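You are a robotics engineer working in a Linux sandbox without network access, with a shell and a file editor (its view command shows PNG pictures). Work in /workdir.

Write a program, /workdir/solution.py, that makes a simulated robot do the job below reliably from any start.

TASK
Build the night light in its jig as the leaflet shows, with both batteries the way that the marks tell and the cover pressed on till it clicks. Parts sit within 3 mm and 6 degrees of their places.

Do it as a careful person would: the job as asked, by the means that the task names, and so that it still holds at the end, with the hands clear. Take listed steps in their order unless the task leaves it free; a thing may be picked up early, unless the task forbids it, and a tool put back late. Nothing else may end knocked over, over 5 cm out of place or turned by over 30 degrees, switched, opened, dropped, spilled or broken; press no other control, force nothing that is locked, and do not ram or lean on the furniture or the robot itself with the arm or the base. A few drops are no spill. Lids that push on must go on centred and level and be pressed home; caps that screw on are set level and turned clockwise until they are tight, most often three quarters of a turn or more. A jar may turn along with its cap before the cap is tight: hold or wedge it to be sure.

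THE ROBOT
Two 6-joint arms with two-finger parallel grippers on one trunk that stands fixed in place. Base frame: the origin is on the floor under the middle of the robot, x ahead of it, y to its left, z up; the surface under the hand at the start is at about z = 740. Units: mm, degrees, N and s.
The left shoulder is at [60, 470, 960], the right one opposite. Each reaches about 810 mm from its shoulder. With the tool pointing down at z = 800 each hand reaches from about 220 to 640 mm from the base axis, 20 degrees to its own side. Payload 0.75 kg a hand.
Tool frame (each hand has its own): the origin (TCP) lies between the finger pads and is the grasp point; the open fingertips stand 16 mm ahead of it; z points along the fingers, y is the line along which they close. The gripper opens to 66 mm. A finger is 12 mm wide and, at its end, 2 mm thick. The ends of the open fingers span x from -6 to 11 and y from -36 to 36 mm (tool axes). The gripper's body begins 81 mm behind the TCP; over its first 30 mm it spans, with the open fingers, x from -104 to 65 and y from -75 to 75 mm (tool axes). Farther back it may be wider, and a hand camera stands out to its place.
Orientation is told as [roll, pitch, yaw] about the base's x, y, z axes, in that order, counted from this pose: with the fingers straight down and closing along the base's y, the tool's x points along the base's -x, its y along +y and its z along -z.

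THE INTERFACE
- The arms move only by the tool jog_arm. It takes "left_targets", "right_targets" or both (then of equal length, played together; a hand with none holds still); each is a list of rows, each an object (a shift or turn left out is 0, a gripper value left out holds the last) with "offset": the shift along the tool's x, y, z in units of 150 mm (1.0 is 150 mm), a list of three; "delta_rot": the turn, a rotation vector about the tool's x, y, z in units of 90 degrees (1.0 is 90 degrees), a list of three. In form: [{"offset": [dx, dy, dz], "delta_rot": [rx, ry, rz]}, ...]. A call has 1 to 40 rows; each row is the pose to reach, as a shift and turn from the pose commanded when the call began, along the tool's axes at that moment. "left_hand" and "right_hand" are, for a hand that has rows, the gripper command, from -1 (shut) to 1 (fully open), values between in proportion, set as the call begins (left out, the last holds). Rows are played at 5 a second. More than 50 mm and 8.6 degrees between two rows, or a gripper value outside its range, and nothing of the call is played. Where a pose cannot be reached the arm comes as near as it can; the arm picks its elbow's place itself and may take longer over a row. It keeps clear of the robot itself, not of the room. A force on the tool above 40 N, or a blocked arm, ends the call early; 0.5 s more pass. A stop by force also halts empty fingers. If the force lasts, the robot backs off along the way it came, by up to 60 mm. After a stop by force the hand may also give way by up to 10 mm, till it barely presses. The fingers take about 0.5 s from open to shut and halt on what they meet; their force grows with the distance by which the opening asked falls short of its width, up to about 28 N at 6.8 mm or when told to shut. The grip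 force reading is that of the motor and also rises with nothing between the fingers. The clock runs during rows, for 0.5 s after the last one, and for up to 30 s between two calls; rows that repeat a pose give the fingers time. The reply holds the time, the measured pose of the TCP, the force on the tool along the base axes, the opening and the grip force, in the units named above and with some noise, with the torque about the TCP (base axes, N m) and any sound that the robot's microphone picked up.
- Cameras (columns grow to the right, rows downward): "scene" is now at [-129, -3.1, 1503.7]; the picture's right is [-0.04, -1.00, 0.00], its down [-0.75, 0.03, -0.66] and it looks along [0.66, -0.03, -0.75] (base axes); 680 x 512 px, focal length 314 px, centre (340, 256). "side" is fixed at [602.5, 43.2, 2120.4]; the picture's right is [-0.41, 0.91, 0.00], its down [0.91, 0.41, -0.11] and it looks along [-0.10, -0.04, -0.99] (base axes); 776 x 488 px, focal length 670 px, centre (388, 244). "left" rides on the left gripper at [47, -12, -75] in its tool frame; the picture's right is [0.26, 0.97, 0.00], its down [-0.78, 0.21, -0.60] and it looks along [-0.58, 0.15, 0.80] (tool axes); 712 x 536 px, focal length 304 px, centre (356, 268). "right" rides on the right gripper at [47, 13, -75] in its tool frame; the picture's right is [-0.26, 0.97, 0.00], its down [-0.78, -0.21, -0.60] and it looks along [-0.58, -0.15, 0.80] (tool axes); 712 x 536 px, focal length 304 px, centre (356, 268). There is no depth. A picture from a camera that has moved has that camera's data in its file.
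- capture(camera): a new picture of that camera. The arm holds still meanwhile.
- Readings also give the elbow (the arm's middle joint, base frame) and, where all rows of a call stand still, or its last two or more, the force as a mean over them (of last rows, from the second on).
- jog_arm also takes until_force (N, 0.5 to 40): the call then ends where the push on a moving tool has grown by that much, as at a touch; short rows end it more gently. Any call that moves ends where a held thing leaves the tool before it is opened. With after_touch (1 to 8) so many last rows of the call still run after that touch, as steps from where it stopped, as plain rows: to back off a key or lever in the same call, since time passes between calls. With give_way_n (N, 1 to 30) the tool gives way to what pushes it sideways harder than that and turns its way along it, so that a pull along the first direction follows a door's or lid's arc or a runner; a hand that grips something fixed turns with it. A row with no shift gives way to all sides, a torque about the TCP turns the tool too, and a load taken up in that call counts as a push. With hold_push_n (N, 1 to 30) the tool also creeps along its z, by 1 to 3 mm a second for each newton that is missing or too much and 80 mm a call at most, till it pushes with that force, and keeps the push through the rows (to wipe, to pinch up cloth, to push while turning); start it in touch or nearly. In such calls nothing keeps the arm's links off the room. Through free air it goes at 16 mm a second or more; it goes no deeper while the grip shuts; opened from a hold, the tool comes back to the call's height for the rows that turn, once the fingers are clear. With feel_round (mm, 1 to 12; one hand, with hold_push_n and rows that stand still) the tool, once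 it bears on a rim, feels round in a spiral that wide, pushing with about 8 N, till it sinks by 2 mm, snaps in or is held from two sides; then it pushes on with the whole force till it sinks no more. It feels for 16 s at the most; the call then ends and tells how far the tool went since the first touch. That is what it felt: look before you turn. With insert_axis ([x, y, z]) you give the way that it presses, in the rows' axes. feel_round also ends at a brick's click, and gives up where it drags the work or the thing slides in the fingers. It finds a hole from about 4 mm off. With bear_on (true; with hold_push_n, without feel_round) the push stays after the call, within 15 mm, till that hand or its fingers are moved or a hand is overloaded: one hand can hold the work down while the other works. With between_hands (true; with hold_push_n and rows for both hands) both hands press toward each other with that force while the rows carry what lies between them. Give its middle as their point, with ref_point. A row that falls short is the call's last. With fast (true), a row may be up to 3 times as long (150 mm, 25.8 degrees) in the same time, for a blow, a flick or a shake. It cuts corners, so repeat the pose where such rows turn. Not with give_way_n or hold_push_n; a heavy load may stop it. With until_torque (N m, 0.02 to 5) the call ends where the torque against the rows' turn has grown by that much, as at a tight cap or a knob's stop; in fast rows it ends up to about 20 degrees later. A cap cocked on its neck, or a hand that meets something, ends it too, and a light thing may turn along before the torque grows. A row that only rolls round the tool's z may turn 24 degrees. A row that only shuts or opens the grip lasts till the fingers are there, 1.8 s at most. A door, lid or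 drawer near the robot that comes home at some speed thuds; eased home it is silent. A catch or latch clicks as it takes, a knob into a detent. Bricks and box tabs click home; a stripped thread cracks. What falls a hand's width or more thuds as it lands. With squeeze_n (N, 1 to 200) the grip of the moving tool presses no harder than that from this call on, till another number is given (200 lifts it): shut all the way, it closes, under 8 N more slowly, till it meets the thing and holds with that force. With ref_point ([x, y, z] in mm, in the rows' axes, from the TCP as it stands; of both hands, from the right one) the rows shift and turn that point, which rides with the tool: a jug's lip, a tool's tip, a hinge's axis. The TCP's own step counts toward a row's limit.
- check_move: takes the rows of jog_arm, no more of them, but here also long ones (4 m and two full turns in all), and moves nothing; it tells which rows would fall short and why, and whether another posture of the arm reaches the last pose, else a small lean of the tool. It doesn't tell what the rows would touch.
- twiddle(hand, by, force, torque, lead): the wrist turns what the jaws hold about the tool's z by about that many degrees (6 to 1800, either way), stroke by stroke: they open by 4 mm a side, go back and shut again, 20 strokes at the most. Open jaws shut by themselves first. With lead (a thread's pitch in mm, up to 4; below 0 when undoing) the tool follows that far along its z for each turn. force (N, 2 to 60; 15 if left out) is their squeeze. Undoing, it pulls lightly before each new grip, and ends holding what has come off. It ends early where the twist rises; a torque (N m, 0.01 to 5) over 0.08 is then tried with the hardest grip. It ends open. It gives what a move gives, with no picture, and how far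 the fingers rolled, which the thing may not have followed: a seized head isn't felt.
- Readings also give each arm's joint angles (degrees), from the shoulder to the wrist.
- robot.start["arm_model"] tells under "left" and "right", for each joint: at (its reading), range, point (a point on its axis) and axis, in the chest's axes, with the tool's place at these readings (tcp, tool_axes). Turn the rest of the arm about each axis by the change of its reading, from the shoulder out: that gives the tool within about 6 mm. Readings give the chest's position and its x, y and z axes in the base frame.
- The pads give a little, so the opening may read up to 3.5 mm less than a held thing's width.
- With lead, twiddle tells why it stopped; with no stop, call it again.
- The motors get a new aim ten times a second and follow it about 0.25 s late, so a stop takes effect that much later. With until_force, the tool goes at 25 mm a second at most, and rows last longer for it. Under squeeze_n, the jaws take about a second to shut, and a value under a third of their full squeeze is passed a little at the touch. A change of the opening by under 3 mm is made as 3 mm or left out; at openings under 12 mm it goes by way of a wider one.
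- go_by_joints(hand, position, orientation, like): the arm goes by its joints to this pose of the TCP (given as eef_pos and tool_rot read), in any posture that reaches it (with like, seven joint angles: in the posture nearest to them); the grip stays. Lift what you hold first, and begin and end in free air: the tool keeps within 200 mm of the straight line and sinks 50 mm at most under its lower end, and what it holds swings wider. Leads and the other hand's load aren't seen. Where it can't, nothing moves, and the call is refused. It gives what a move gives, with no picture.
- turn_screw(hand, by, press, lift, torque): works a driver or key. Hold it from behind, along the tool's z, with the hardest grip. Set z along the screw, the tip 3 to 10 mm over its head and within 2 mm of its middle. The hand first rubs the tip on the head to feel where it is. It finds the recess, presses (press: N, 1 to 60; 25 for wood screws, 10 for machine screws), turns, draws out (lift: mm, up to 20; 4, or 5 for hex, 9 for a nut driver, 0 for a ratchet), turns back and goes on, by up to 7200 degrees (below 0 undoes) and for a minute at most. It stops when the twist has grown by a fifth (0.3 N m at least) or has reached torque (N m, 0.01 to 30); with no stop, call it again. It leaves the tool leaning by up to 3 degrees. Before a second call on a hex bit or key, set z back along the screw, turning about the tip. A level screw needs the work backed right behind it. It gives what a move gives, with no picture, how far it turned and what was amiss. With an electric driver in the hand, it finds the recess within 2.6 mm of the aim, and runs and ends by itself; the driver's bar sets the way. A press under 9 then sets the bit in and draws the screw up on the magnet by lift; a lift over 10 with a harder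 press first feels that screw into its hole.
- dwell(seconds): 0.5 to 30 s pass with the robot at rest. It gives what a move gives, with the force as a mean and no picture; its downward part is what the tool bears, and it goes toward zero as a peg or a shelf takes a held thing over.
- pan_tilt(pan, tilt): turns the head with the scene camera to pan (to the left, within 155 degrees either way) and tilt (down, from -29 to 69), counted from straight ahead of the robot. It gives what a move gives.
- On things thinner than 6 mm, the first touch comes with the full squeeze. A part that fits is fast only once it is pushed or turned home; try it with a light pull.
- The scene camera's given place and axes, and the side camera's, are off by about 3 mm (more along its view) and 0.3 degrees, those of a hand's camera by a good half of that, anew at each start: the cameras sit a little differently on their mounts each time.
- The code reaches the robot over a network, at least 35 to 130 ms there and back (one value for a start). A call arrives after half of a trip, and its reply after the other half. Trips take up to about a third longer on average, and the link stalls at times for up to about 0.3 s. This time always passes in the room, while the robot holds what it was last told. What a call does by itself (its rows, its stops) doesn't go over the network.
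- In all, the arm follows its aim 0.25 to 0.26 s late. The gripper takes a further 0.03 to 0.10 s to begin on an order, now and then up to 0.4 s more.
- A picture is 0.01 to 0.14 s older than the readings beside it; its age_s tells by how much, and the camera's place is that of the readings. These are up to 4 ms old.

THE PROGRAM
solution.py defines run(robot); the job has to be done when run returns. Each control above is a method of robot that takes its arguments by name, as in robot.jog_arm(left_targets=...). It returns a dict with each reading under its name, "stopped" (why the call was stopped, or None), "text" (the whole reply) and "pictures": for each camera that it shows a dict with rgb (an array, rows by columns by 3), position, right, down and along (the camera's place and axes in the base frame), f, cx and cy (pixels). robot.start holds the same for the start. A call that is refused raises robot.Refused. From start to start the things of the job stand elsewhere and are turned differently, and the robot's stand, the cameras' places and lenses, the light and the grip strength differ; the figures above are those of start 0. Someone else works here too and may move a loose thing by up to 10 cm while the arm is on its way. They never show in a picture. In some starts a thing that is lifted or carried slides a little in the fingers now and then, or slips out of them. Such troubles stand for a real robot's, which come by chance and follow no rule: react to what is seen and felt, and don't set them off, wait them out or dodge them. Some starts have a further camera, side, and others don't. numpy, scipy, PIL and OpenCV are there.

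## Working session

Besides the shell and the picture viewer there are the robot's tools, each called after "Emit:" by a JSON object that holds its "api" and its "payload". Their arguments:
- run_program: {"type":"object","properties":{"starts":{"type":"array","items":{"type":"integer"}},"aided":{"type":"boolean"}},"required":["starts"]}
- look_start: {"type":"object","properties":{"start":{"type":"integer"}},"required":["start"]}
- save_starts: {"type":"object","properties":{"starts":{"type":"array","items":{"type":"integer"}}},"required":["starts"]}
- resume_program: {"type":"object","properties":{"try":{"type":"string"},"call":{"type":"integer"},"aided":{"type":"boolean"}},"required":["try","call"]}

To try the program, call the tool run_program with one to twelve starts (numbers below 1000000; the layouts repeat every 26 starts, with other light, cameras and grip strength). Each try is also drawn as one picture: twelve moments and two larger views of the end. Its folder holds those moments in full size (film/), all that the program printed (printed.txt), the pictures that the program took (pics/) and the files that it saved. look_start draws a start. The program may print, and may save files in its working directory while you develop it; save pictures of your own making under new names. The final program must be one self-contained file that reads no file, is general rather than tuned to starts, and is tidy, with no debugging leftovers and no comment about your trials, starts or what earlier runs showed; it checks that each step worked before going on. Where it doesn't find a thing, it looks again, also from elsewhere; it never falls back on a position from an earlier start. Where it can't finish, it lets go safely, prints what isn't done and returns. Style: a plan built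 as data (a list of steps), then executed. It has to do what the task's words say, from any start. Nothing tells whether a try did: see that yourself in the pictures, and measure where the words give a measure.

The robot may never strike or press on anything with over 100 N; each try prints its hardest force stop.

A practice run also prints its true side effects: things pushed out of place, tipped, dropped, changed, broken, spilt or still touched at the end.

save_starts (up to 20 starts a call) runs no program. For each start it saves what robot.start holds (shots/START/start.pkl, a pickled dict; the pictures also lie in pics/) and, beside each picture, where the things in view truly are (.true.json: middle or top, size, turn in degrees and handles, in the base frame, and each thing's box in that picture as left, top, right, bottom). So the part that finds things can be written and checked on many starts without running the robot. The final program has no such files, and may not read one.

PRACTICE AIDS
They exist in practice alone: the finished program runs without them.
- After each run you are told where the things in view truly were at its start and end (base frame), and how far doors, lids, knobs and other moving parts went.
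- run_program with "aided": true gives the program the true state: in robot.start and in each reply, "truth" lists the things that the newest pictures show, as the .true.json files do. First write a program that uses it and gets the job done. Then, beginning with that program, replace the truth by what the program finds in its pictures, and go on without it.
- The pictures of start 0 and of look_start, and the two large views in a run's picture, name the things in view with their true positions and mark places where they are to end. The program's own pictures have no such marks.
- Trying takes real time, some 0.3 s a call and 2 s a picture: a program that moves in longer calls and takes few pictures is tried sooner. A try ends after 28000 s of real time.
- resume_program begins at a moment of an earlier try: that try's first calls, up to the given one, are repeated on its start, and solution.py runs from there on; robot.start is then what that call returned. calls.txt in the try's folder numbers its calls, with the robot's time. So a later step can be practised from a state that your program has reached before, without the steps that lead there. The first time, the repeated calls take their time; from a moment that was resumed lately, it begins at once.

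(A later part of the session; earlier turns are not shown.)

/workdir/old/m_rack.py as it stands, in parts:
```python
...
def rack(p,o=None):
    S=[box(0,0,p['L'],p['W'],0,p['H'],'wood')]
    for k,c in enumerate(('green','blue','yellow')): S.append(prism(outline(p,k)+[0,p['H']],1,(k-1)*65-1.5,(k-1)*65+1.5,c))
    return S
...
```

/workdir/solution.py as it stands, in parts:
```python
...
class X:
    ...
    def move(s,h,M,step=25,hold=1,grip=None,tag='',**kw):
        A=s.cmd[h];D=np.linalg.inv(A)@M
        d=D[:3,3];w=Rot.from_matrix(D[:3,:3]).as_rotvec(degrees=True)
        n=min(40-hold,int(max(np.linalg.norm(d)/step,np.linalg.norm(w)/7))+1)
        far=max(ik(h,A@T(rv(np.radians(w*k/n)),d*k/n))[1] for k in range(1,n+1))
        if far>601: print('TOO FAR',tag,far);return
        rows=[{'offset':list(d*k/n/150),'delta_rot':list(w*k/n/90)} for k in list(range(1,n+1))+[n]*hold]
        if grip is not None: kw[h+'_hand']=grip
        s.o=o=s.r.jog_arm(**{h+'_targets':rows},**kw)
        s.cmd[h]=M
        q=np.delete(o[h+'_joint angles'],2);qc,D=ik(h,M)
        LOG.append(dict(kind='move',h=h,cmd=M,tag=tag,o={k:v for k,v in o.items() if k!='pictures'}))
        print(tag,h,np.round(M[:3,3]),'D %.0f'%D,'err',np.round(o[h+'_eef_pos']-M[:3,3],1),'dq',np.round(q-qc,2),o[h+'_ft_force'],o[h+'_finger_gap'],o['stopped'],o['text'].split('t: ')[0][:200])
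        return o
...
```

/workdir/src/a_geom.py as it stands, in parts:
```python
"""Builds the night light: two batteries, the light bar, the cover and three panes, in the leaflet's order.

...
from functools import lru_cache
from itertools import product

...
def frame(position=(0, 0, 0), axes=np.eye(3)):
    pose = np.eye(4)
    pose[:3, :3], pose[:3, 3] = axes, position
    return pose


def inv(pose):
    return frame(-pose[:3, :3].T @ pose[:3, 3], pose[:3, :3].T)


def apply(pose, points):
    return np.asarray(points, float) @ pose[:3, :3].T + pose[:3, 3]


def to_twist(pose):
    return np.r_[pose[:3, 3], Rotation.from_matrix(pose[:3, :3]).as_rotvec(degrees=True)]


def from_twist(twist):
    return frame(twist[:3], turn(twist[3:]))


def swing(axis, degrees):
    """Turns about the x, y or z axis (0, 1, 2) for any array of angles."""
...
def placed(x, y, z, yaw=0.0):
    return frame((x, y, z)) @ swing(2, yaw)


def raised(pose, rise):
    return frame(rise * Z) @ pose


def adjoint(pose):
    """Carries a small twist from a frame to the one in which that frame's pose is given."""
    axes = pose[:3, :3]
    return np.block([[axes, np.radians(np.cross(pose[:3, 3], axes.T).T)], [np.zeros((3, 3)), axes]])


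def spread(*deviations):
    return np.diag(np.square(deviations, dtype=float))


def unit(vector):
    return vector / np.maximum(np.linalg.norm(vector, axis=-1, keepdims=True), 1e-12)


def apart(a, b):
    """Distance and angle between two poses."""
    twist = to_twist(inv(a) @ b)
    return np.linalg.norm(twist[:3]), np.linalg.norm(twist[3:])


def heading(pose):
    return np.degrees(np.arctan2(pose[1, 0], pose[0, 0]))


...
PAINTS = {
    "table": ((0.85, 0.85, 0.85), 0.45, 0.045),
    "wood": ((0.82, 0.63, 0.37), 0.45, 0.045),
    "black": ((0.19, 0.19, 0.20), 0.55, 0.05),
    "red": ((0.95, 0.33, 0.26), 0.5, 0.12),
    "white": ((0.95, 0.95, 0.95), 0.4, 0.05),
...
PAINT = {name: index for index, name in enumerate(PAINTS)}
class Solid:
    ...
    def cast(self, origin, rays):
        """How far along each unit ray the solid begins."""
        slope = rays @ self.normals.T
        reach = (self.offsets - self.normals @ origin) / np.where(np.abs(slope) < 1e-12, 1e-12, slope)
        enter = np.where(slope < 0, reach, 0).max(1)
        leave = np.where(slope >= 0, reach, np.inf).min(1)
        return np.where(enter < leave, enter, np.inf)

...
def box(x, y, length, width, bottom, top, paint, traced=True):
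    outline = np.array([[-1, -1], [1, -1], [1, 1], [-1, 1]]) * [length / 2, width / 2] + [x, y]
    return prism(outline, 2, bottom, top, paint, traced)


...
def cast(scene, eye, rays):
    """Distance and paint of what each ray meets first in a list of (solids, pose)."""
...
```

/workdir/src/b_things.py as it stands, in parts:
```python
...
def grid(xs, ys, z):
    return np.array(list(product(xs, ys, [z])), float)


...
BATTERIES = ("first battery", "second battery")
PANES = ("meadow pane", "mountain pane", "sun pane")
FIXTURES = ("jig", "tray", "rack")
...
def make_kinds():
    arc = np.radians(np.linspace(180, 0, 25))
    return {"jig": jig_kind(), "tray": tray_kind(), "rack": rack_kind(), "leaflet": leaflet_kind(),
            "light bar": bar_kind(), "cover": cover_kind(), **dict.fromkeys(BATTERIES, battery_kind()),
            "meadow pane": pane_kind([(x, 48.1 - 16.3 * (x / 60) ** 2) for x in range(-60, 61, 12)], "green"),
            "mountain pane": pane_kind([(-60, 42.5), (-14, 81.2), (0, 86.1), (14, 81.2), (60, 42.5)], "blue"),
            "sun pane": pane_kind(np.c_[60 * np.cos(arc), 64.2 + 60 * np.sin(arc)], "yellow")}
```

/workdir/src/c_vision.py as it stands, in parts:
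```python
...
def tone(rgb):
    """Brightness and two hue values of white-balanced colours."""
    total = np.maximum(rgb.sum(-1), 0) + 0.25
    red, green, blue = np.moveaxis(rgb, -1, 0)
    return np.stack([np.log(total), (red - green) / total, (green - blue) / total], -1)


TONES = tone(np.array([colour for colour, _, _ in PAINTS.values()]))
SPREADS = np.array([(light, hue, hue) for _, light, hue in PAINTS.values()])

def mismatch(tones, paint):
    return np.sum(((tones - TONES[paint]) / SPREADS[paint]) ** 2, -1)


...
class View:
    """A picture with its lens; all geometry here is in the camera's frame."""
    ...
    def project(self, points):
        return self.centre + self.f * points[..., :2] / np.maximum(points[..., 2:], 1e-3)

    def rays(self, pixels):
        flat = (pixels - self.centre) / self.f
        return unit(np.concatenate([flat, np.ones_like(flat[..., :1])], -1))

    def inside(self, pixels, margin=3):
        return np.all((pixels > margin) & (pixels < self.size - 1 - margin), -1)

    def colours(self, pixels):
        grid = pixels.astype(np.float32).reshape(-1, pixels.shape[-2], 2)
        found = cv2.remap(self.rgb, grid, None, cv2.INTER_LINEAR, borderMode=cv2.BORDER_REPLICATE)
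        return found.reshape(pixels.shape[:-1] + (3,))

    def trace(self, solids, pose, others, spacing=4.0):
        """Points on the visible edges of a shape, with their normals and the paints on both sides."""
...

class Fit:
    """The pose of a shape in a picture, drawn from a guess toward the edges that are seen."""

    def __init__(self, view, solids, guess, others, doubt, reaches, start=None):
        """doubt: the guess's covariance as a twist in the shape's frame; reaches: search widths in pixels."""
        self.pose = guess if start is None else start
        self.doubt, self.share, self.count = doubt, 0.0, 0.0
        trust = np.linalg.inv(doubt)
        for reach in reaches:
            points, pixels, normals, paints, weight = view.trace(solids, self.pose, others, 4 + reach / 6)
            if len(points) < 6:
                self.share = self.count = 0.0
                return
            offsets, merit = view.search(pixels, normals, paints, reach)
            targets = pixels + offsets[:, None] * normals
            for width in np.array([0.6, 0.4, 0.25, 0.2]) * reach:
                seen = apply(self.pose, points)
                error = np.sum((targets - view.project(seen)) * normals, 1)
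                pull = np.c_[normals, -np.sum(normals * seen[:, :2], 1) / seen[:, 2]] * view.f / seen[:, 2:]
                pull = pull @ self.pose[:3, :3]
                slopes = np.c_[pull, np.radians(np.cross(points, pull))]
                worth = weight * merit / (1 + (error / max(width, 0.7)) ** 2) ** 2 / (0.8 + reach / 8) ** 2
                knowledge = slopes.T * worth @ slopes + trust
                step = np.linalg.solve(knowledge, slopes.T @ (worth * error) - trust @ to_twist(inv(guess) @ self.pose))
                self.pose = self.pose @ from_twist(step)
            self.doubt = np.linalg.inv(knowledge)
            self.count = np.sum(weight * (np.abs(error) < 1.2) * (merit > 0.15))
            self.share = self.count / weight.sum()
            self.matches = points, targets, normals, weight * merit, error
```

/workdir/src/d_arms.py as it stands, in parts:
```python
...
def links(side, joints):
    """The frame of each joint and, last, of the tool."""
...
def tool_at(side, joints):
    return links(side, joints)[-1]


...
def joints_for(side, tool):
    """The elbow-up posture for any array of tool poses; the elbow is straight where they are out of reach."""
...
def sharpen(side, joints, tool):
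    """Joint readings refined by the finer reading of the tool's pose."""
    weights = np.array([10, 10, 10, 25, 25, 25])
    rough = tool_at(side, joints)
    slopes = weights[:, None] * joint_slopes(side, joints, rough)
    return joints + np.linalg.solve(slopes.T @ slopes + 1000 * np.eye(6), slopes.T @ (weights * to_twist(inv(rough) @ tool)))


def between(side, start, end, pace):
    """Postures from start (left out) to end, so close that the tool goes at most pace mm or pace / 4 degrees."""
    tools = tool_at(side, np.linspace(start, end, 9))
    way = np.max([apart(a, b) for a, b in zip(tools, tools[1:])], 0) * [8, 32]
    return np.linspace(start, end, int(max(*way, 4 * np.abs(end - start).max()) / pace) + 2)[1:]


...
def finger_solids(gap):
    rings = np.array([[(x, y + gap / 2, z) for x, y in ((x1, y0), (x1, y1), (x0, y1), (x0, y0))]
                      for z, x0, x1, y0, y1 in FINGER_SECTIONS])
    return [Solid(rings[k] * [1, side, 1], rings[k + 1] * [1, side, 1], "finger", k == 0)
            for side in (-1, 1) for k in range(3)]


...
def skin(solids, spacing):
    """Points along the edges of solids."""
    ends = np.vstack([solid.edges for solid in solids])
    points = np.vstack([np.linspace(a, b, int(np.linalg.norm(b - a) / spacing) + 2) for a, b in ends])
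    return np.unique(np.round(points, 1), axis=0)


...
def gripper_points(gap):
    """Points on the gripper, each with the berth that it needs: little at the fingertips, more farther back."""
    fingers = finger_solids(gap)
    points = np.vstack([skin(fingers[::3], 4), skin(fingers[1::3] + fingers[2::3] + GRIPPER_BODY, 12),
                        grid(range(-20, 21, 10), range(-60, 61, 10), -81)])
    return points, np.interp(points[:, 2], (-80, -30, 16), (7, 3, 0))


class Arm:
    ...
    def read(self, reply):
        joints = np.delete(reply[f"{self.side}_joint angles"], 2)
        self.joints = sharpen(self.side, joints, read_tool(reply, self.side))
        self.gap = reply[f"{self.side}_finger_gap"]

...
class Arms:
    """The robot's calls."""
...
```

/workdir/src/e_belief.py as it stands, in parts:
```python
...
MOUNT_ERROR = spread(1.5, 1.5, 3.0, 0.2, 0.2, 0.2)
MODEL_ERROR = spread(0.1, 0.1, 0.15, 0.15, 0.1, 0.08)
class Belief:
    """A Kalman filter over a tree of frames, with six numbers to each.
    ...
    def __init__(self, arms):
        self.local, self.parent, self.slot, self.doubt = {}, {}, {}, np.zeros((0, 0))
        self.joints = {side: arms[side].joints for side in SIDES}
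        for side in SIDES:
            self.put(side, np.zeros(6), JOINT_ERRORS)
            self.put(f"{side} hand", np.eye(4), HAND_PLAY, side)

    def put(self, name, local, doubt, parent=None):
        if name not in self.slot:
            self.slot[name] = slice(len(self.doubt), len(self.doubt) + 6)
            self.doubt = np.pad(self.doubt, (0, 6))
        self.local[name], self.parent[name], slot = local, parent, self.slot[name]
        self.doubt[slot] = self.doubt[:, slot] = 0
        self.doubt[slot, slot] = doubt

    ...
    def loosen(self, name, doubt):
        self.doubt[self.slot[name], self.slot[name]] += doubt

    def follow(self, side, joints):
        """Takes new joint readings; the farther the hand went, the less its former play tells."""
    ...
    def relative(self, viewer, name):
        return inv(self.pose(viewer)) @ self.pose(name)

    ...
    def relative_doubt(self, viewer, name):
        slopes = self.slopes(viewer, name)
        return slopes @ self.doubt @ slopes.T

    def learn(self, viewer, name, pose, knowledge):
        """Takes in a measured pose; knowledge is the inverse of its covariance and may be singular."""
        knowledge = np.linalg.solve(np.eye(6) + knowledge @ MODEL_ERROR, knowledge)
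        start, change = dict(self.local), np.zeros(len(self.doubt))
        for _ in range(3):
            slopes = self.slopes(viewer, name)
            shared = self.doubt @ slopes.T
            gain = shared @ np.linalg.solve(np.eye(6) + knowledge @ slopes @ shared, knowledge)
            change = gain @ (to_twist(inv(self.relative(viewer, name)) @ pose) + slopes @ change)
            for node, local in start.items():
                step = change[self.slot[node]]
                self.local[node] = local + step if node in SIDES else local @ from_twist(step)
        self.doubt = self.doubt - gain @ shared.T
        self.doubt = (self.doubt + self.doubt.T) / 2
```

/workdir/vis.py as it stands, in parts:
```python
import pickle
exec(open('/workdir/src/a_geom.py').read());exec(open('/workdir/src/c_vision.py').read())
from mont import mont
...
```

```bash
cd /workdir && python - <<'EOF'
s=open('src/e_belief.py').read()
s=s[:s.index('    def learn(')]+'''    def learn(self, viewer, name, fit):
        """Takes in what a fit has measured."""
        blunt = np.linalg.inv(np.eye(6) + fit.knowledge @ MODEL_ERROR)
        knowledge, pull = blunt @ fit.knowledge, blunt @ fit.pull
        start, change = dict(self.local), np.zeros(len(self.doubt))
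        for _ in range(3):
            slopes = self.slopes(viewer, name)
            shared = self.doubt @ slopes.T
            gain = shared @ np.linalg.inv(np.eye(6) + knowledge @ slopes @ shared)
            error = to_twist(inv(self.relative(viewer, name)) @ fit.pose) + slopes @ change
            change = gain @ (knowledge @ error + pull)
            for node, local in start.items():
                step = change[self.slot[node]]
                self.local[node] = local + step if node in SIDES else local @ from_twist(step)
        self.doubt = self.doubt - gain @ knowledge @ shared.T
        self.doubt = (self.doubt + self.doubt.T) / 2
'''
open('src/e_belief.py','w').write(s)
s=open('src/c_vision.py').read()
s=s[:s.index('class Fit:')]+'''class Fit:
    """The pose of a shape in a picture, drawn from a guess toward the edges that are seen.

    share tells how much of its clear outline was found and count at how many points; expected is that
    outline's length in points. knowledge and pull are the normal equations of the edges alone.
    """

    def __init__(self, view, solids, guess, doubt, others):
        """doubt is the guess's covariance, as a twist in the shape's frame."""
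        self.pose, self.share, self.count, self.expected, self.surprise = guess, 0.0, 0.0, 0.0, 0.0
        trust = np.linalg.inv(doubt)
        for reach in self.reaches(view, solids, doubt):
            points, pixels, normals, paints, weight = view.trace(solids, self.pose, others, 4 + reach / 6)
            if len(points) < 6:
                self.share = self.count = 0.0
                return
            offsets, merit = view.search(pixels, normals, paints, reach)
            targets = pixels + offsets[:, None] * normals
            for width in np.array([0.6, 0.4, 0.25, 0.2]) * reach:
                seen = apply(self.pose, points)
                error = np.sum((targets - view.project(seen)) * normals, 1)
                slopes = self.slopes(view, points, normals)
                worth = weight * merit / (1 + (error / max(width, 0.7)) ** 2) ** 2 / (0.8 + reach / 8) ** 2
                self.knowledge, pull = slopes.T * worth @ slopes, slopes.T @ (worth * error)
                step = np.linalg.solve(self.knowledge + trust, pull - trust @ to_twist(inv(guess) @ self.pose))
                self.pose, self.pull = self.pose @ from_twist(step), pull - self.knowledge @ step
            clear = weight * ~(PALE[paints[0]] & PALE[paints[1]])
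            self.count, self.expected = np.sum(clear * (np.abs(error) < 1.2) * (merit > 0.15)), clear.sum()
            self.share = self.count / max(self.expected, 1)
        moved = to_twist(inv(guess) @ self.pose)
        self.surprise = np.sqrt(moved @ trust @ moved)

    def slopes(self, view, points, normals):
        """How far each point moves along its normal in the picture, for a twist of the shape."""
        seen = apply(self.pose, points)
        depth = np.maximum(seen[:, 2:], 30)
        shift = np.c_[normals, -np.sum(normals * seen[:, :2], 1) / depth[:, 0]] * view.f / depth @ self.pose[:3, :3]
        return np.c_[shift, np.radians(np.cross(points, shift))]

    def reaches(self, view, solids, doubt):
        """Search widths in pixels, from what the doubt allows down to a narrow one."""
        corners = np.vstack([solid.corners for solid in solids if solid.traced])
        corners = corners[view.inside(view.project(apply(self.pose, corners)), -80)]
        if not len(corners):
            return []
        slopes = np.vstack([self.slopes(view, corners, np.tile(way, (len(corners), 1))) for way in np.eye(2)])
        widest = np.clip(2.5 * np.sqrt(np.percentile(np.sum(slopes @ doubt * slopes, 1), 80)), 6, 60)
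        return np.geomspace(widest, 3, int(np.log(widest / 3) / 0.45) + 2)


def hunt(view, camera, kind, hidden):
    """The likeliest places of a kind of thing on the table, each with its misfit from 0 to 1.

    hidden marks the pixels that show something else and so tell nothing.
    """
    x0, x1, y0, y1 = WORK_AREA
    xs, ys = np.arange(x0, x1, kind.pitch), np.arange(y0, y1, kind.pitch)
    centres, back = grid(xs, ys, TABLE_TOP + kind.level), inv(camera)
    blur = kind.blur * view.f * max(-camera[2, 2], 0.6) / (camera[2, 3] - TABLE_TOP)
    tones = tone(cv2.GaussianBlur(view.rgb, (0, 0), blur) if blur else view.rgb)
    misfits = {paint: np.pad(np.where(hidden, 0.5, np.clip(mismatch(tones, PAINT[paint]) / 8 - 0.25, 0, 1)), 1,
                             constant_values=0.5) for paint, _, _ in kind.signs}

    def misfit(paint, present, points):
        pixels = np.clip(np.round(view.project(apply(back, points))) + 1, 0, view.size + 1).astype(int)
        found = misfits[paint][pixels[..., 1], pixels[..., 0]]
        return found if present else 1 - found

    paint, present, points = kind.signs[0]
    near = (misfit(paint, present, centres + points[:, 2].mean() * Z) < 0.4).reshape(len(xs), -1).astype(np.uint8)
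    span = 2 * int(np.linalg.norm(points[:, :2], axis=1).min() / kind.pitch) + 5
    centres = centres[cv2.dilate(near, np.ones((span, span), np.uint8)).ravel() > 0]
    weights = [1.0] + [1 / (len(kind.signs) - 1)] * (len(kind.signs) - 1)
    costs = np.array([sum(weight / 2 * misfit(paint, present, centres[:, None] + apply(swing(2, yaw), points)).mean(1)
                          for weight, (paint, present, points) in zip(weights, kind.signs)) for yaw in kind.yaws])
    places = []
    while len(places) < 3 and costs.size and costs.min() < 0.42:
        yaw, best = np.unravel_index(np.argmin(costs), costs.shape)
        nearby = np.linalg.norm(centres - centres[best], axis=1) < 20
        turned = (np.array(kind.yaws) - kind.yaws[yaw] + 90) % 180 - 90
        same_way = np.abs((np.array(kind.yaws) - kind.yaws[yaw] + 180) % 360 - 180) < (30 if len(kind.ends) == 1 else 181)
        weight = np.maximum(costs[yaw, best] + 0.03 - costs[:, nearby], 0) * (same_way & (np.abs(turned) < 30))[:, None]
        weight /= weight.sum()
        places.append((costs[yaw, best], placed(*weight.sum(0) @ centres[nearby], kind.yaws[yaw] + weight.sum(1) @ turned)))
        costs[:, nearby] = 1
    return places
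'''
s=s.replace('''SPREADS = np''','''PALE = np.isin(list(PAINTS), ("table", "white", "metal", "unknown"))
SPREADS = np''')
open('src/c_vision.py','w').write(s)
EOF
cat > src/f_eyes.py <<'EOF'


# ---------------------------------------------------------------- looking

FIXED = spread(9, 9, 0.7, 0.15, 0.15, 3)
IN_RACK = spread(1, 0.6, 0.4, 4, 0.4, 0.6)
IN_HAND = spread(1.5, 0.6, 1.5, 1.5, 3, 1.5)
NUDGED = spread(0.1, 0.1, 0.1, 0.2, 0.2, 0.1)
SLID = spread(6, 2, 6, 3, 10, 3)


def loose_doubt(name):
    return spread(8, 8, 5, 0.1 if name in BATTERIES else 4, 10 if name in BATTERIES else 4, 9)


class Eyes:
    """Takes pictures and keeps the belief in step with them."""

    def __init__(self, arms, belief, kinds):
        self.arms, self.belief, self.kinds = arms, belief, kinds
        self.whites, self.mounts = {}, {}

    def known(self):
        return [name for name in self.kinds if name in self.belief.local]

    def update(self):
        for side in SIDES:
            self.belief.follow(side, self.arms[side].joints)

    def capture(self, side):
        view = View(self.arms.robot.capture(camera=side)["pictures"][side], self.whites.get(side))
        self.whites[side], arm = view.white, self.arms[side]
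        if side not in self.mounts:
            self.mounts[side] = inv(tool_at(side, arm.joints)) @ view.pose
            doubt = adjoint(inv(self.mounts[side]))
            doubt = frame(axes=self.mounts[side][:3, :3].T)
            self.belief.put(f"{side} camera", self.mounts[side], adjoint(doubt) @ MOUNT_ERROR @ adjoint(doubt).T,
                            f"{side} hand")
        arm.joints = sharpen(side, arm.joints, view.pose @ inv(self.mounts[side]))
        self.update()
        return view

    def scene(self, camera, side=None, without=()):
        """All that is known, as shapes and poses in the frame of a camera at that pose."""
        shapes = [(ROOM, np.eye(4))]
        shapes += [(self.kinds[name].solids, self.belief.pose(name)) for name in self.known() if name not in without]
        for owner in SIDES:
            if f"{owner} hand" not in without:
                fingers = finger_solids(round(2 * self.arms[owner].gap) / 2)
                shapes.append((fingers + GRIPPER_BODY * (owner != side), self.belief.pose(f"{owner} hand")))
        return [(solids, inv(camera) @ pose) for solids, pose in shapes]

    def fit(self, view, side, name, extra=0):
        camera = f"{side} camera"
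        solids = self.kinds[name].solids if name in self.kinds else finger_solids(round(2 * self.arms[side].gap) / 2)
        return Fit(view, solids, self.belief.relative(camera, name),
                   self.belief.relative_doubt(camera, name) + MODEL_ERROR + extra,
                   self.scene(self.belief.pose(camera), side, (name,)))

    def track(self, view, side, name):
        """Refines a thing's pose. True if it was seen, False if it is missing, None if it is out of sight."""
        camera = f"{side} camera"
        if np.linalg.norm(self.belief.relative(camera, name)[:3, 3]) > 420:
            return None
        movable = name in self.kinds and name not in FIXTURES
        if movable:
            self.belief.loosen(name, NUDGED)
        fit = self.fit(view, side, name)
        if movable and fit.expected >= 12 and (fit.share < 0.7 or fit.surprise > 4):
            wider = SLID if self.belief.parent[name] else loose_doubt(name)
            second = self.fit(view, side, name, wider)
            if second.share > max(0.55, fit.share + 0.1 * (fit.surprise <= 4) - 0.05 * (fit.surprise > 4)):
                self.belief.loosen(name, wider)
                fit = second
        if fit.expected < 12:
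            return None
        if fit.share < 0.5 or fit.surprise > 6:
            return False
        self.belief.learn(camera, name, fit)
        return True

    def look(self, side, *names):
        """Takes a picture and tracks the fixtures and these things; tells which of them it saw."""
        self.view = self.capture(side)
        return {name: self.track(self.view, side, name) for name in dict.fromkeys(FIXTURES + names)
                if name in self.belief.local}

    def hidden(self, view, camera, side, name):
        """The pixels that show the robot or another thing which could be taken for this one."""
        width, height = view.size
        pixels = np.stack(np.meshgrid(np.arange(2, width, 4), np.arange(2, height, 4)), -1).astype(float)
        scene = self.scene(camera, side, (name,) if name in FIXTURES else (name, "tray"))[1:]
        depth = cast(scene, np.zeros(3), view.rays(pixels).reshape(-1, 3))[0].reshape(pixels.shape[:2])
        return cv2.resize(np.isfinite(depth).astype(np.uint8), (width, height), interpolation=cv2.INTER_NEAREST) > 0

    def survey(self, names):
        """Finds things roughly with the head camera; gives those that it could not find."""
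        view = View(self.arms.robot.capture(camera="scene")["pictures"]["scene"])
        self.update()
        missing = []
        for name in names:
            places = hunt(view, view.pose, self.kinds[name], self.hidden(view, view.pose, None, name))
            if not places:
                missing.append(name)
                continue
            self.belief.put(name, places[0][1], FIXED if name in FIXTURES else loose_doubt(name))
            if name == "rack":
                self.sort_panes(view)
        return missing

    def sort_panes(self, view):
        """Tells by their colours which pane stands in which slot of the rack."""
        slots = [self.belief.pose("rack") @ slot for slot in RACK_SLOTS]

        def misfit(name, slot):
            pane = self.kinds[name].solids[0]
            points = grid((-30, -15, 15, 30), (0,), 0) + (0.72 * pane.corners[:, 2].max() - 6) * Z
            tones = tone(view.colours(view.project(apply(inv(view.pose) @ slot, points))))
            return np.minimum(mismatch(tones, pane.paint), 20).sum()

        order = min(permutations(PANES), key=lambda names: sum(map(misfit, names, slots)))
        for name, slot in zip(order, RACK_SLOTS):
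            self.belief.put(name, slot, IN_RACK, "rack")

    def search(self, view, side, name):
        """Looks for a loose thing all over a hand camera's picture."""
        camera = self.belief.pose(f"{side} camera")
        former, best = self.belief.local.get(name), None
        for _, place in hunt(view, camera, self.kinds[name], self.hidden(view, camera, side, name)):
            self.belief.put(name, place, loose_doubt(name))
            fit = self.fit(view, side, name)
            if fit.share > 0.6 and fit.count > 12 and (best is None or fit.count > best[0].count):
                best = fit, place
        if best is None:
            self.belief.local[name] = former
            return False
        self.belief.put(name, best[1], loose_doubt(name))
        self.belief.learn(f"{side} camera", name, best[0])
        return True
EOF
sed -i 's/^from itertools import product/from itertools import permutations, product/' src/a_geom.py
cat > src/g_planner.py <<'EOF'


# ---------------------------------------------------------------- planning

LEANS = np.arange(-72, 73, 6)
BERTH = 18.0
LIFTS = sorted(product([(0, 0)] + list(product((7, 14, 24), (0, 1))), repeat=2),
               key=lambda pair: sum(angle * (1 + 0.3 * fold) for angle, fold in pair))
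REST_PLACES = [(x, y, yaw) for x in (340, 400) for y in range(-180, 181, 60) for yaw in range(-90, 90, 30)]
RELAY_COST = 7.0
FREE_SIGHT = unit(np.array([-0.27, 0.0, 1.0]))


@dataclass
class Carry:
    """One pick and put: the tool's pose on the part, and how the part is turned against its level pose."""
    cost: float
    side: str
    grip: np.ndarray
    stance: np.ndarray
    rest: np.ndarray = None


def grips_of(kind):
    """Tool poses in the part's frame, with their costs. The fingertips' lowest corner is at the hold."""
    poses, costs = [], []
    for (along, height, cost), lean, flip in product(kind.holds, LEANS, (0, 180)):
        axes = swing(1, lean) @ frame(axes=TOOL_DOWN) @ swing(2, flip)
        poses.append(frame((along, 0, height + 5 * abs(axes[2, 0]))) @ axes @ frame((-3, 0, -16)))
        costs.append(cost + (lean / 45) ** 2 + max(-axes[2, 0], 0) * 2.5)
    return np.array(poses), np.array(costs)


def stances_of(kind):
    pairs = list(product(kind.ends, kind.rolls))
    return (np.array([swing(2, end) @ swing(0, roll) for end, (roll, _) in pairs]),
            np.array([cost for _, (_, cost) in pairs]))


class Planner:
    """Chooses grips, viewpoints and routes. Postures here are true ones: readings plus their errors."""

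    def __init__(self, eyes):
        self.eyes, self.arms, self.belief, self.kinds = eyes, eyes.arms, eyes.belief, eyes.kinds
        self.grips = {name: grips_of(kind) for name, kind in self.kinds.items() if kind.holds}
        self.skins = {name: skin(self.kinds[name].hull, 8) for name in self.grips}

    def posture(self, side):
        return self.arms[side].joints + self.belief.local[side]

    def strain(self, side, postures):
        return strain(postures - self.belief.local[side])

    def held(self, side):
        return next((name for name in self.eyes.known() if self.belief.parent[name] == f"{side} hand"), None)

    def obstacles(self, without=()):
        names = [name for name in self.eyes.known()
                 if name not in without and name not in (self.held("left"), self.held("right"))]
        return [(ROOM, np.eye(4))] + [(self.kinds[name].hull, self.belief.pose(name)) for name in names]

    def arm_as_obstacle(self, side):
        frames, part = links(side, self.posture(side)), self.held(side)
        shapes = [(finger_solids(round(self.arms[side].gap)) + GRIPPER_BODY, frames[6]),
                  ([box(0, 0, 80, 90, -30, FOREARM + 40, "finger")], frames[2])]
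        return shapes + ([(self.kinds[part].hull, self.belief.pose(part))] if part else [])

    def clearance(self, side, postures, gap, obstacles, load=None):
        """The least room that the arm, and the points of a load on it, have in each posture."""
        points, radii = gripper_points(round(gap))
        if load is not None:
            points, radii = np.vstack([points, load]), np.r_[radii, np.zeros(len(load))]
        frames = links(side, np.atleast_2d(postures))
        forearm = np.linspace(frames[2][:, :3, 3], frames[3][:, :3, 3], 9, axis=1)
        points = np.concatenate([points @ np.swapaxes(frames[6][:, :3, :3], 1, 2) + frames[6][:, None, :3, 3], forearm], 1)
        radii = np.r_[radii, np.full(9, 48)]
        room = np.full(points.shape[:2], 60.0)
        for solids, pose in obstacles:
            local, corners = apply(inv(pose), points), np.vstack([solid.corners for solid in solids])
            near = np.all((local > corners.min(0) - 60 - radii[:, None]) & (local < corners.max(0) + 60 + radii[:, None]), -1)
            if near.any():
                distance = np.min([solid.clearance(local[near]) for solid in solids], 0)
                room[near] = np.minimum(room[near], distance - np.broadcast_to(radii, near.shape)[near])
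        return room.min(1)

    def route(self, side, goal, gap):
        """Postures from here to the goal that keep clear of everything, or None."""
        start, part = self.posture(side), self.held(side)
        load = apply(self.belief.local[part], self.skins[part]) if part else None
        obstacles = self.obstacles() + self.arm_as_obstacle(OTHER[side])
        ends = self.clearance(side, [start, goal], gap, obstacles, load)
        if ends[1] < 0:
            return None
        for lifts in LIFTS:
            tops = [end + angle * np.array([0, -1 - 0.6 * fold, 1.3 * fold, 0, 0.3 * fold, 0])
                    for end, (angle, fold) in zip((start, goal), lifts)]
            stops = [start, *tops, goal]
            way = np.vstack([between(side, a, b, 24) for a, b in zip(stops, stops[1:]) if np.any(a != b)] or [[goal]])
            tools = tool_at(side, np.vstack([start, way]))
            gone = np.cumsum([sum(apart(a, b) * np.array([1, 2])) for a, b in zip(tools, tools[1:])])
            wanted = np.minimum(BERTH, np.minimum(ends[0] + 0.15 * gone, ends[1] + 0.15 * (gone[-1] - gone)) - 2)
            if np.all(self.clearance(side, way, gap, obstacles, load) >= wanted):
                return way
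        return None

    def crowding(self, side, tool, rise, gap, obstacles):
        """The cost of coming down by rise onto a tool pose."""
        postures = joints_for(side, np.array([raised(tool, share * rise) for share in (0, 0.5, 1)]))
        room = self.clearance(side, postures, gap, obstacles).min()
        return np.inf if room < 0.6 or np.isinf(self.strain(side, postures)).any() else max(4 - room, 0) ** 2 / 3

    def options(self, side, name, pose, grips):
        """For each stance and grip of a part at a pose: the tool's pose, and its cost apart from crowding."""
        stances, costs = stances_of(self.kinds[name])
        tools = pose @ stances[:, None] @ grips
        return tools, costs[:, None] + self.strain(side, joints_for(side, tools))

    def cheapest(self, side, name, legs, grip_costs, limit=np.inf):
        """The best grip and a stance for each leg; a leg is (tools, costs, gap, obstacles).

        Crowding is slow to reckon and so is added only where it may change the choice.
        """
        checked = set()
        for _ in range(500):
            totals = grip_costs + sum(costs.min(0) for _, costs, _, _ in legs)
            grip = np.argmin(totals)
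            if not totals[grip] < limit:
                return None
            stances = [np.argmin(costs[:, grip]) for _, costs, _, _ in legs]
            unchecked = [leg for leg, stance in enumerate(stances) if (leg, stance, grip) not in checked]
            if not unchecked:
                return totals[grip], grip, stances
            leg, stance = unchecked[0], stances[unchecked[0]]
            tools, costs, gap, obstacles = legs[leg]
            costs[stance, grip] += self.crowding(side, tools[stance, grip], self.kinds[name].hover + 6, gap, obstacles)
            checked.add((leg, stance, grip))
        return None

    def release_gap(self, name):
        return min(max(self.kinds[name].width + 7, 13), 66)

    def carry(self, name, source, target, limit=np.inf):
        """The best way for one hand to take a part from one pose to another."""
        kind, (grips, costs), others = self.kinds[name], self.grips[name], self.obstacles((name,))
        best = None
        for side in SIDES:
            legs = [(*self.options(side, name, source, grips), kind.opening, others + [(kind.hull, source)]),
                    (*self.options(side, name, target, grips), self.release_gap(name), others)]
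            found = self.cheapest(side, name, legs, costs, best.cost if best else limit)
            if found:
                best = Carry(found[0], side, grips[found[1]], stances_of(kind)[0][found[2][0]])
        return best

    def first_carry(self, name, source, target):
        """The carry to make now: to the target, or to a place on the table from which that goes better."""
        best = self.carry(name, source, target)
        limit = (best.cost if best else np.inf) - RELAY_COST
        if name in PANES or limit < 4:
            return best
        kind, (grips, costs), others = self.kinds[name], self.grips[name], self.obstacles((name,))[1:]
        ends = {side: [costs + self.options(side, name, pose, grips)[1].min(0) for pose in (source, target)]
                for side in SIDES}
        rests = []
        for (x, y, yaw), end in product(REST_PLACES, (0, 180)[:3 - len(kind.ends)]):
            rest = placed(x, y, TABLE_TOP - kind.hull[0].corners[:, 2].min(), yaw + end)
            points = apply(rest, self.skins[name])
            if points[:, 0].min() > 280 and all(solid.clearance(apply(inv(pose), points)).min() > 25
                                                for solids, pose in others for solid in solids):
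                tools = rest @ swing(2, np.array(kind.ends))[:, None] @ grips
                here = {side: self.strain(side, joints_for(side, tools)).min(0) for side in SIDES}
                rests.append((sum(min(np.min(ends[side][leg] + here[side]) for side in SIDES) for leg in (0, 1)), rest))
        for hope, rest in sorted(rests, key=lambda pair: pair[0])[:6]:
            first = self.carry(name, source, rest, limit) if hope < limit else None
            second = first and self.carry(name, rest, target, limit - first.cost)
            if second:
                best, first.rest, limit = first, rest, first.cost + second.cost - 1
        return best

    def stance(self, side, name, target):
        """How to turn the part that the hand holds against its target, so that the arm gets there best."""
        grips = inv(self.belief.local[name])[None]
        leg = (*self.options(side, name, target, grips), self.release_gap(name), self.obstacles())
        found = self.cheapest(side, name, [leg], np.zeros(1))
        return stances_of(self.kinds[name])[0][found[2][0]] if found else None

    def viewpoint(self, side, point, towards, distance, obstacles):
        """A posture whose camera looks at a point from about this distance, about in this direction."""
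        mount = self.belief.local[f"{side} camera"][:3, 3]
        azimuth, lean, twist, farther = np.array(list(product(
            range(0, 360, 30), range(0, 81, 16), range(0, 360, 20), (1, 1.2, 1.5, 1.9)))).T
        tools = swing(2, azimuth) @ swing(1, lean) @ swing(2, twist) @ frame(axes=TOOL_DOWN)
        sights = tools[:, :3, :3] @ FREE_SIGHT
        tools[:, :3, 3] = point - distance * farther[:, None] * sights - tools[:, :3, :3] @ mount
        postures = joints_for(side, tools)
        costs = 12 * np.sum((sights - unit(towards)) ** 2, 1) + 6 * (farther - 1) + self.strain(side, postures)
        costs += np.abs(postures - self.posture(side)).max(1) / 60
        best = [index for index in np.argsort(costs)[:600] if np.isfinite(costs[index])]
        for first in range(0, len(best), 40):
            batch = postures[best[first:first + 40]]
            clear = self.clearance(side, batch, 66, obstacles) > BERTH + 6
            if clear.any():
                return batch[np.argmax(clear)]
        return None
EOF
cat > build.py <<'EOF'
import sys,glob
s=''.join(open(f).read() for f in sorted(glob.glob('/workdir/src/*.py')))
open('/workdir/core.py','w').write(s)
if len(sys.argv)>1:
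    if sys.argv[1]!='final': s+='\n\nDEV=dict(%s)\n'%','.join(sys.argv[2:])+open('/workdir/dev.py').read()
    open('/workdir/solution.py','w').write(s)
EOF
cat > offline.py <<'EOF'
import pickle,json,time,os
os.system('python /workdir/build.py')
from core import *
np.set_printoptions(precision=1,suppress=True,linewidth=200)
class Fake:
    def __init__(s,start): s.start=start
def truth(i):
    T={}
    for c in('side','scene'):
        for t in json.load(open(f'/workdir/shots/{i}/pics/000_{c}.true.json'))['things']:
            n=t['name']
            if n=='battery':
                if any(T[k]['centre']==t['centre'] for k in T if k in BATTERIES): continue
                n=BATTERIES[BATTERIES[0] in T]
            T[{'wooden cover':'cover'}.get(n,n)]=t
    return T
def setup(i):
    s=pickle.load(open(f'/workdir/shots/{i}/start.pkl','rb'))
    arms=Arms(Fake(s));b=Belief(arms);k=make_kinds();e=Eyes(arms,b,k);p=Planner(e)
    for side in SIDES: arms[side].joints=PARKED.copy();b.put(side+' camera',frame((47,-12.5*SIDES[side],-75)),MOUNT_ERROR,side+' hand')
    e.update();T=truth(i)
    m=T['mountain pane']['centre'] if 'mountain pane' in T else np.array(T['sun pane']['centre'])-[65,0,0]
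    jx,jy=m[0]-10,m[1]+250
    b.put('jig',placed(jx,jy,740,-90),FIXED);b.put('tray',placed(jx+10,jy+260,740,-90),FIXED);b.put('rack',placed(jx+10,jy-250,740,-90),FIXED)
    for n,sl in zip(PANES,RACK_SLOTS): b.put(n,sl,IN_RACK,'rack')
    b.put('light bar',placed(jx+10,jy+260,756,-90),FIXED)
    for n in BATTERIES+('cover',):
        if n not in T: continue
        t=T[n];P=placed(*t['centre'],t['yaw'])
        if t['tilt']:
            tr=b.pose('tray');a=[k['tray'].hull[0].clearance(apply(inv(tr),apply(P,[sg*25,0,0]))*[1,1,0]-[0,0,0]) for sg in(-1,1)]
            d=[np.linalg.norm(apply(inv(tr),apply(P,[sg*25,0,0]))[:2]) for sg in(-1,1)]
            P=P@swing(1,t['tilt']*(1 if d[0]<d[1] else -1))
        b.put(n,P@frame((0,0,-21.2*(n=='cover'))),FIXED)
    return s,arms,b,k,e,p,(jx,jy)
def tell(c,p,name):
    if c is None: return 'NONE'
    g=c.grip;tip=apply(g,[3,0,16])
    return '%s cost %.1f along %.0f z %.0f lean %.0f cam %s roll %.0f %s'%(c.side,c.cost,tip[0],tip[2],np.degrees(np.arctan2(g[0,2],-g[2,2])),'up' if g[2,0]>=0 else 'down',np.degrees(np.arcsin(c.stance[2,1])),'' if c.rest is None else 'REST %s %.0f'%(c.rest[:2,3],heading(c.rest)))
EOF
cat > t_plan.py <<'EOF'
from offline import *
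import sys
for i in map(int,sys.argv[1:]) if sys.argv[1:] else range(26):
    s,arms,b,k,e,p,J=setup(i);print('==',i,J)
    jig=b.pose('jig');t0=time.time()
    bats=sorted([n for n in BATTERIES if n in b.local],key=lambda n:-b.pose(n)[1,3])
    steps=[(n,jig@placed(x,0,25)) for n,x in zip(bats,BAYS)]+[('light bar',jig@placed(0,0,33)),('cover',jig@placed(0,0,12))]+[(n,jig@placed(0,y,42.4)) for n,y in zip(PANES,(-12,0,12))]
    for n,goal in steps:
        if n not in b.local: continue
        src=b.pose(n);c=p.first_carry(n,src,goal);txt=tell(c,p,n)
        if c and c.rest is not None: b.put(n,c.rest,FIXED);c=p.carry(n,c.rest,goal);txt+=' -> '+tell(c,p,n)
        if c is None or c.cost>7 or '->' in txt or len(sys.argv)>1: print('  ',n[:8],src[:3,3],'%.0f'%heading(src),txt)
        b.put(n,goal,FIXED)
    if time.time()-t0>12: print('   time %.1f'%(time.time()-t0))
EOF
time python t_plan.py 0 1 6
```

```text
== 0 (540.0, 0.0)
   first ba [443.  81. 747.] 162 left cost 1.4 along 0 z -4 lean 0 cam up roll 0 REST [340.   0.] -150 -> left cost 2.1 along 0 z -2 lean 30 cam up roll 0 
   second b [453.  10. 747.] -8 left cost 6.3 along 0 z -1 lean 42 cam up roll 0 
   light ba [550. 260. 756.] -90 NONE
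   cover [620.  260.  747.8] -89 left cost 0.9 along -16 z 23 lean 36 cam up roll 0 
   meadow p [ 485.  -250.   745.7] -90 right cost 1.3 along 0 z 27 lean -36 cam up roll 0 
   mountain [ 550.  -250.   745.7] -90 right cost 2.5 along 0 z 67 lean -42 cam up roll 0 
   sun pane [ 615.  -250.   745.7] -90 right cost 3.9 along 10 z 108 lean -48 cam up roll 0 
   time 13.2
== 1 (540.0, -100.0)
   first ba [ 414. -134.  747.] -63 right cost 1.8 along 0 z -3 lean -18 cam up roll 0 
   second b [ 402. -203.  747.] 13 right cost 1.5 along 0 z -4 lean -6 cam up roll 0 
   light ba [550. 160. 756.] -90 left cost 12.4 along -56 z 5 lean 48 cam up roll 0 
   cover [ 643.  -108.   739.8] 98 NONE
   meadow p [ 485.  -350.   745.7] -90 right cost 0.7 along 0 z 25 lean -12 cam up roll 0 
   mountain [ 550.  -350.   745.7] -90 right cost 1.8 along 0 z 66 lean -18 cam up roll 0 
   sun pane [ 615.  -350.   745.7] -90 NONE
   time 15.6
== 6 (590.0, 0.0)
   first ba [453.  90. 747.] 44 NONE
   second b [ 473. -106.  747.] 133 NONE
   light ba [600. 260. 756.] -90 left cost 13.5 along -56 z 5 lean 48 cam up roll 4 
   cover [670.  260.  747.8] -90 left cost 17.3 along -64 z 30 lean 30 cam up roll 4 
   meadow p [ 535.  -250.   745.7] -90 right cost 3.7 along 30 z 44 lean -48 cam up roll 0 
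   mountain [ 600.  -250.   745.7] -90 right cost 5.0 along 30 z 68 lean -60 cam up roll 0 
   sun pane [ 665.  -250.   745.7] -90 right cost 12.5 along 40 z 108 lean -54 cam up roll 2 
   time 21.5
real	0m51.685s
user	0m51.197s
sys	0m0.592s
```

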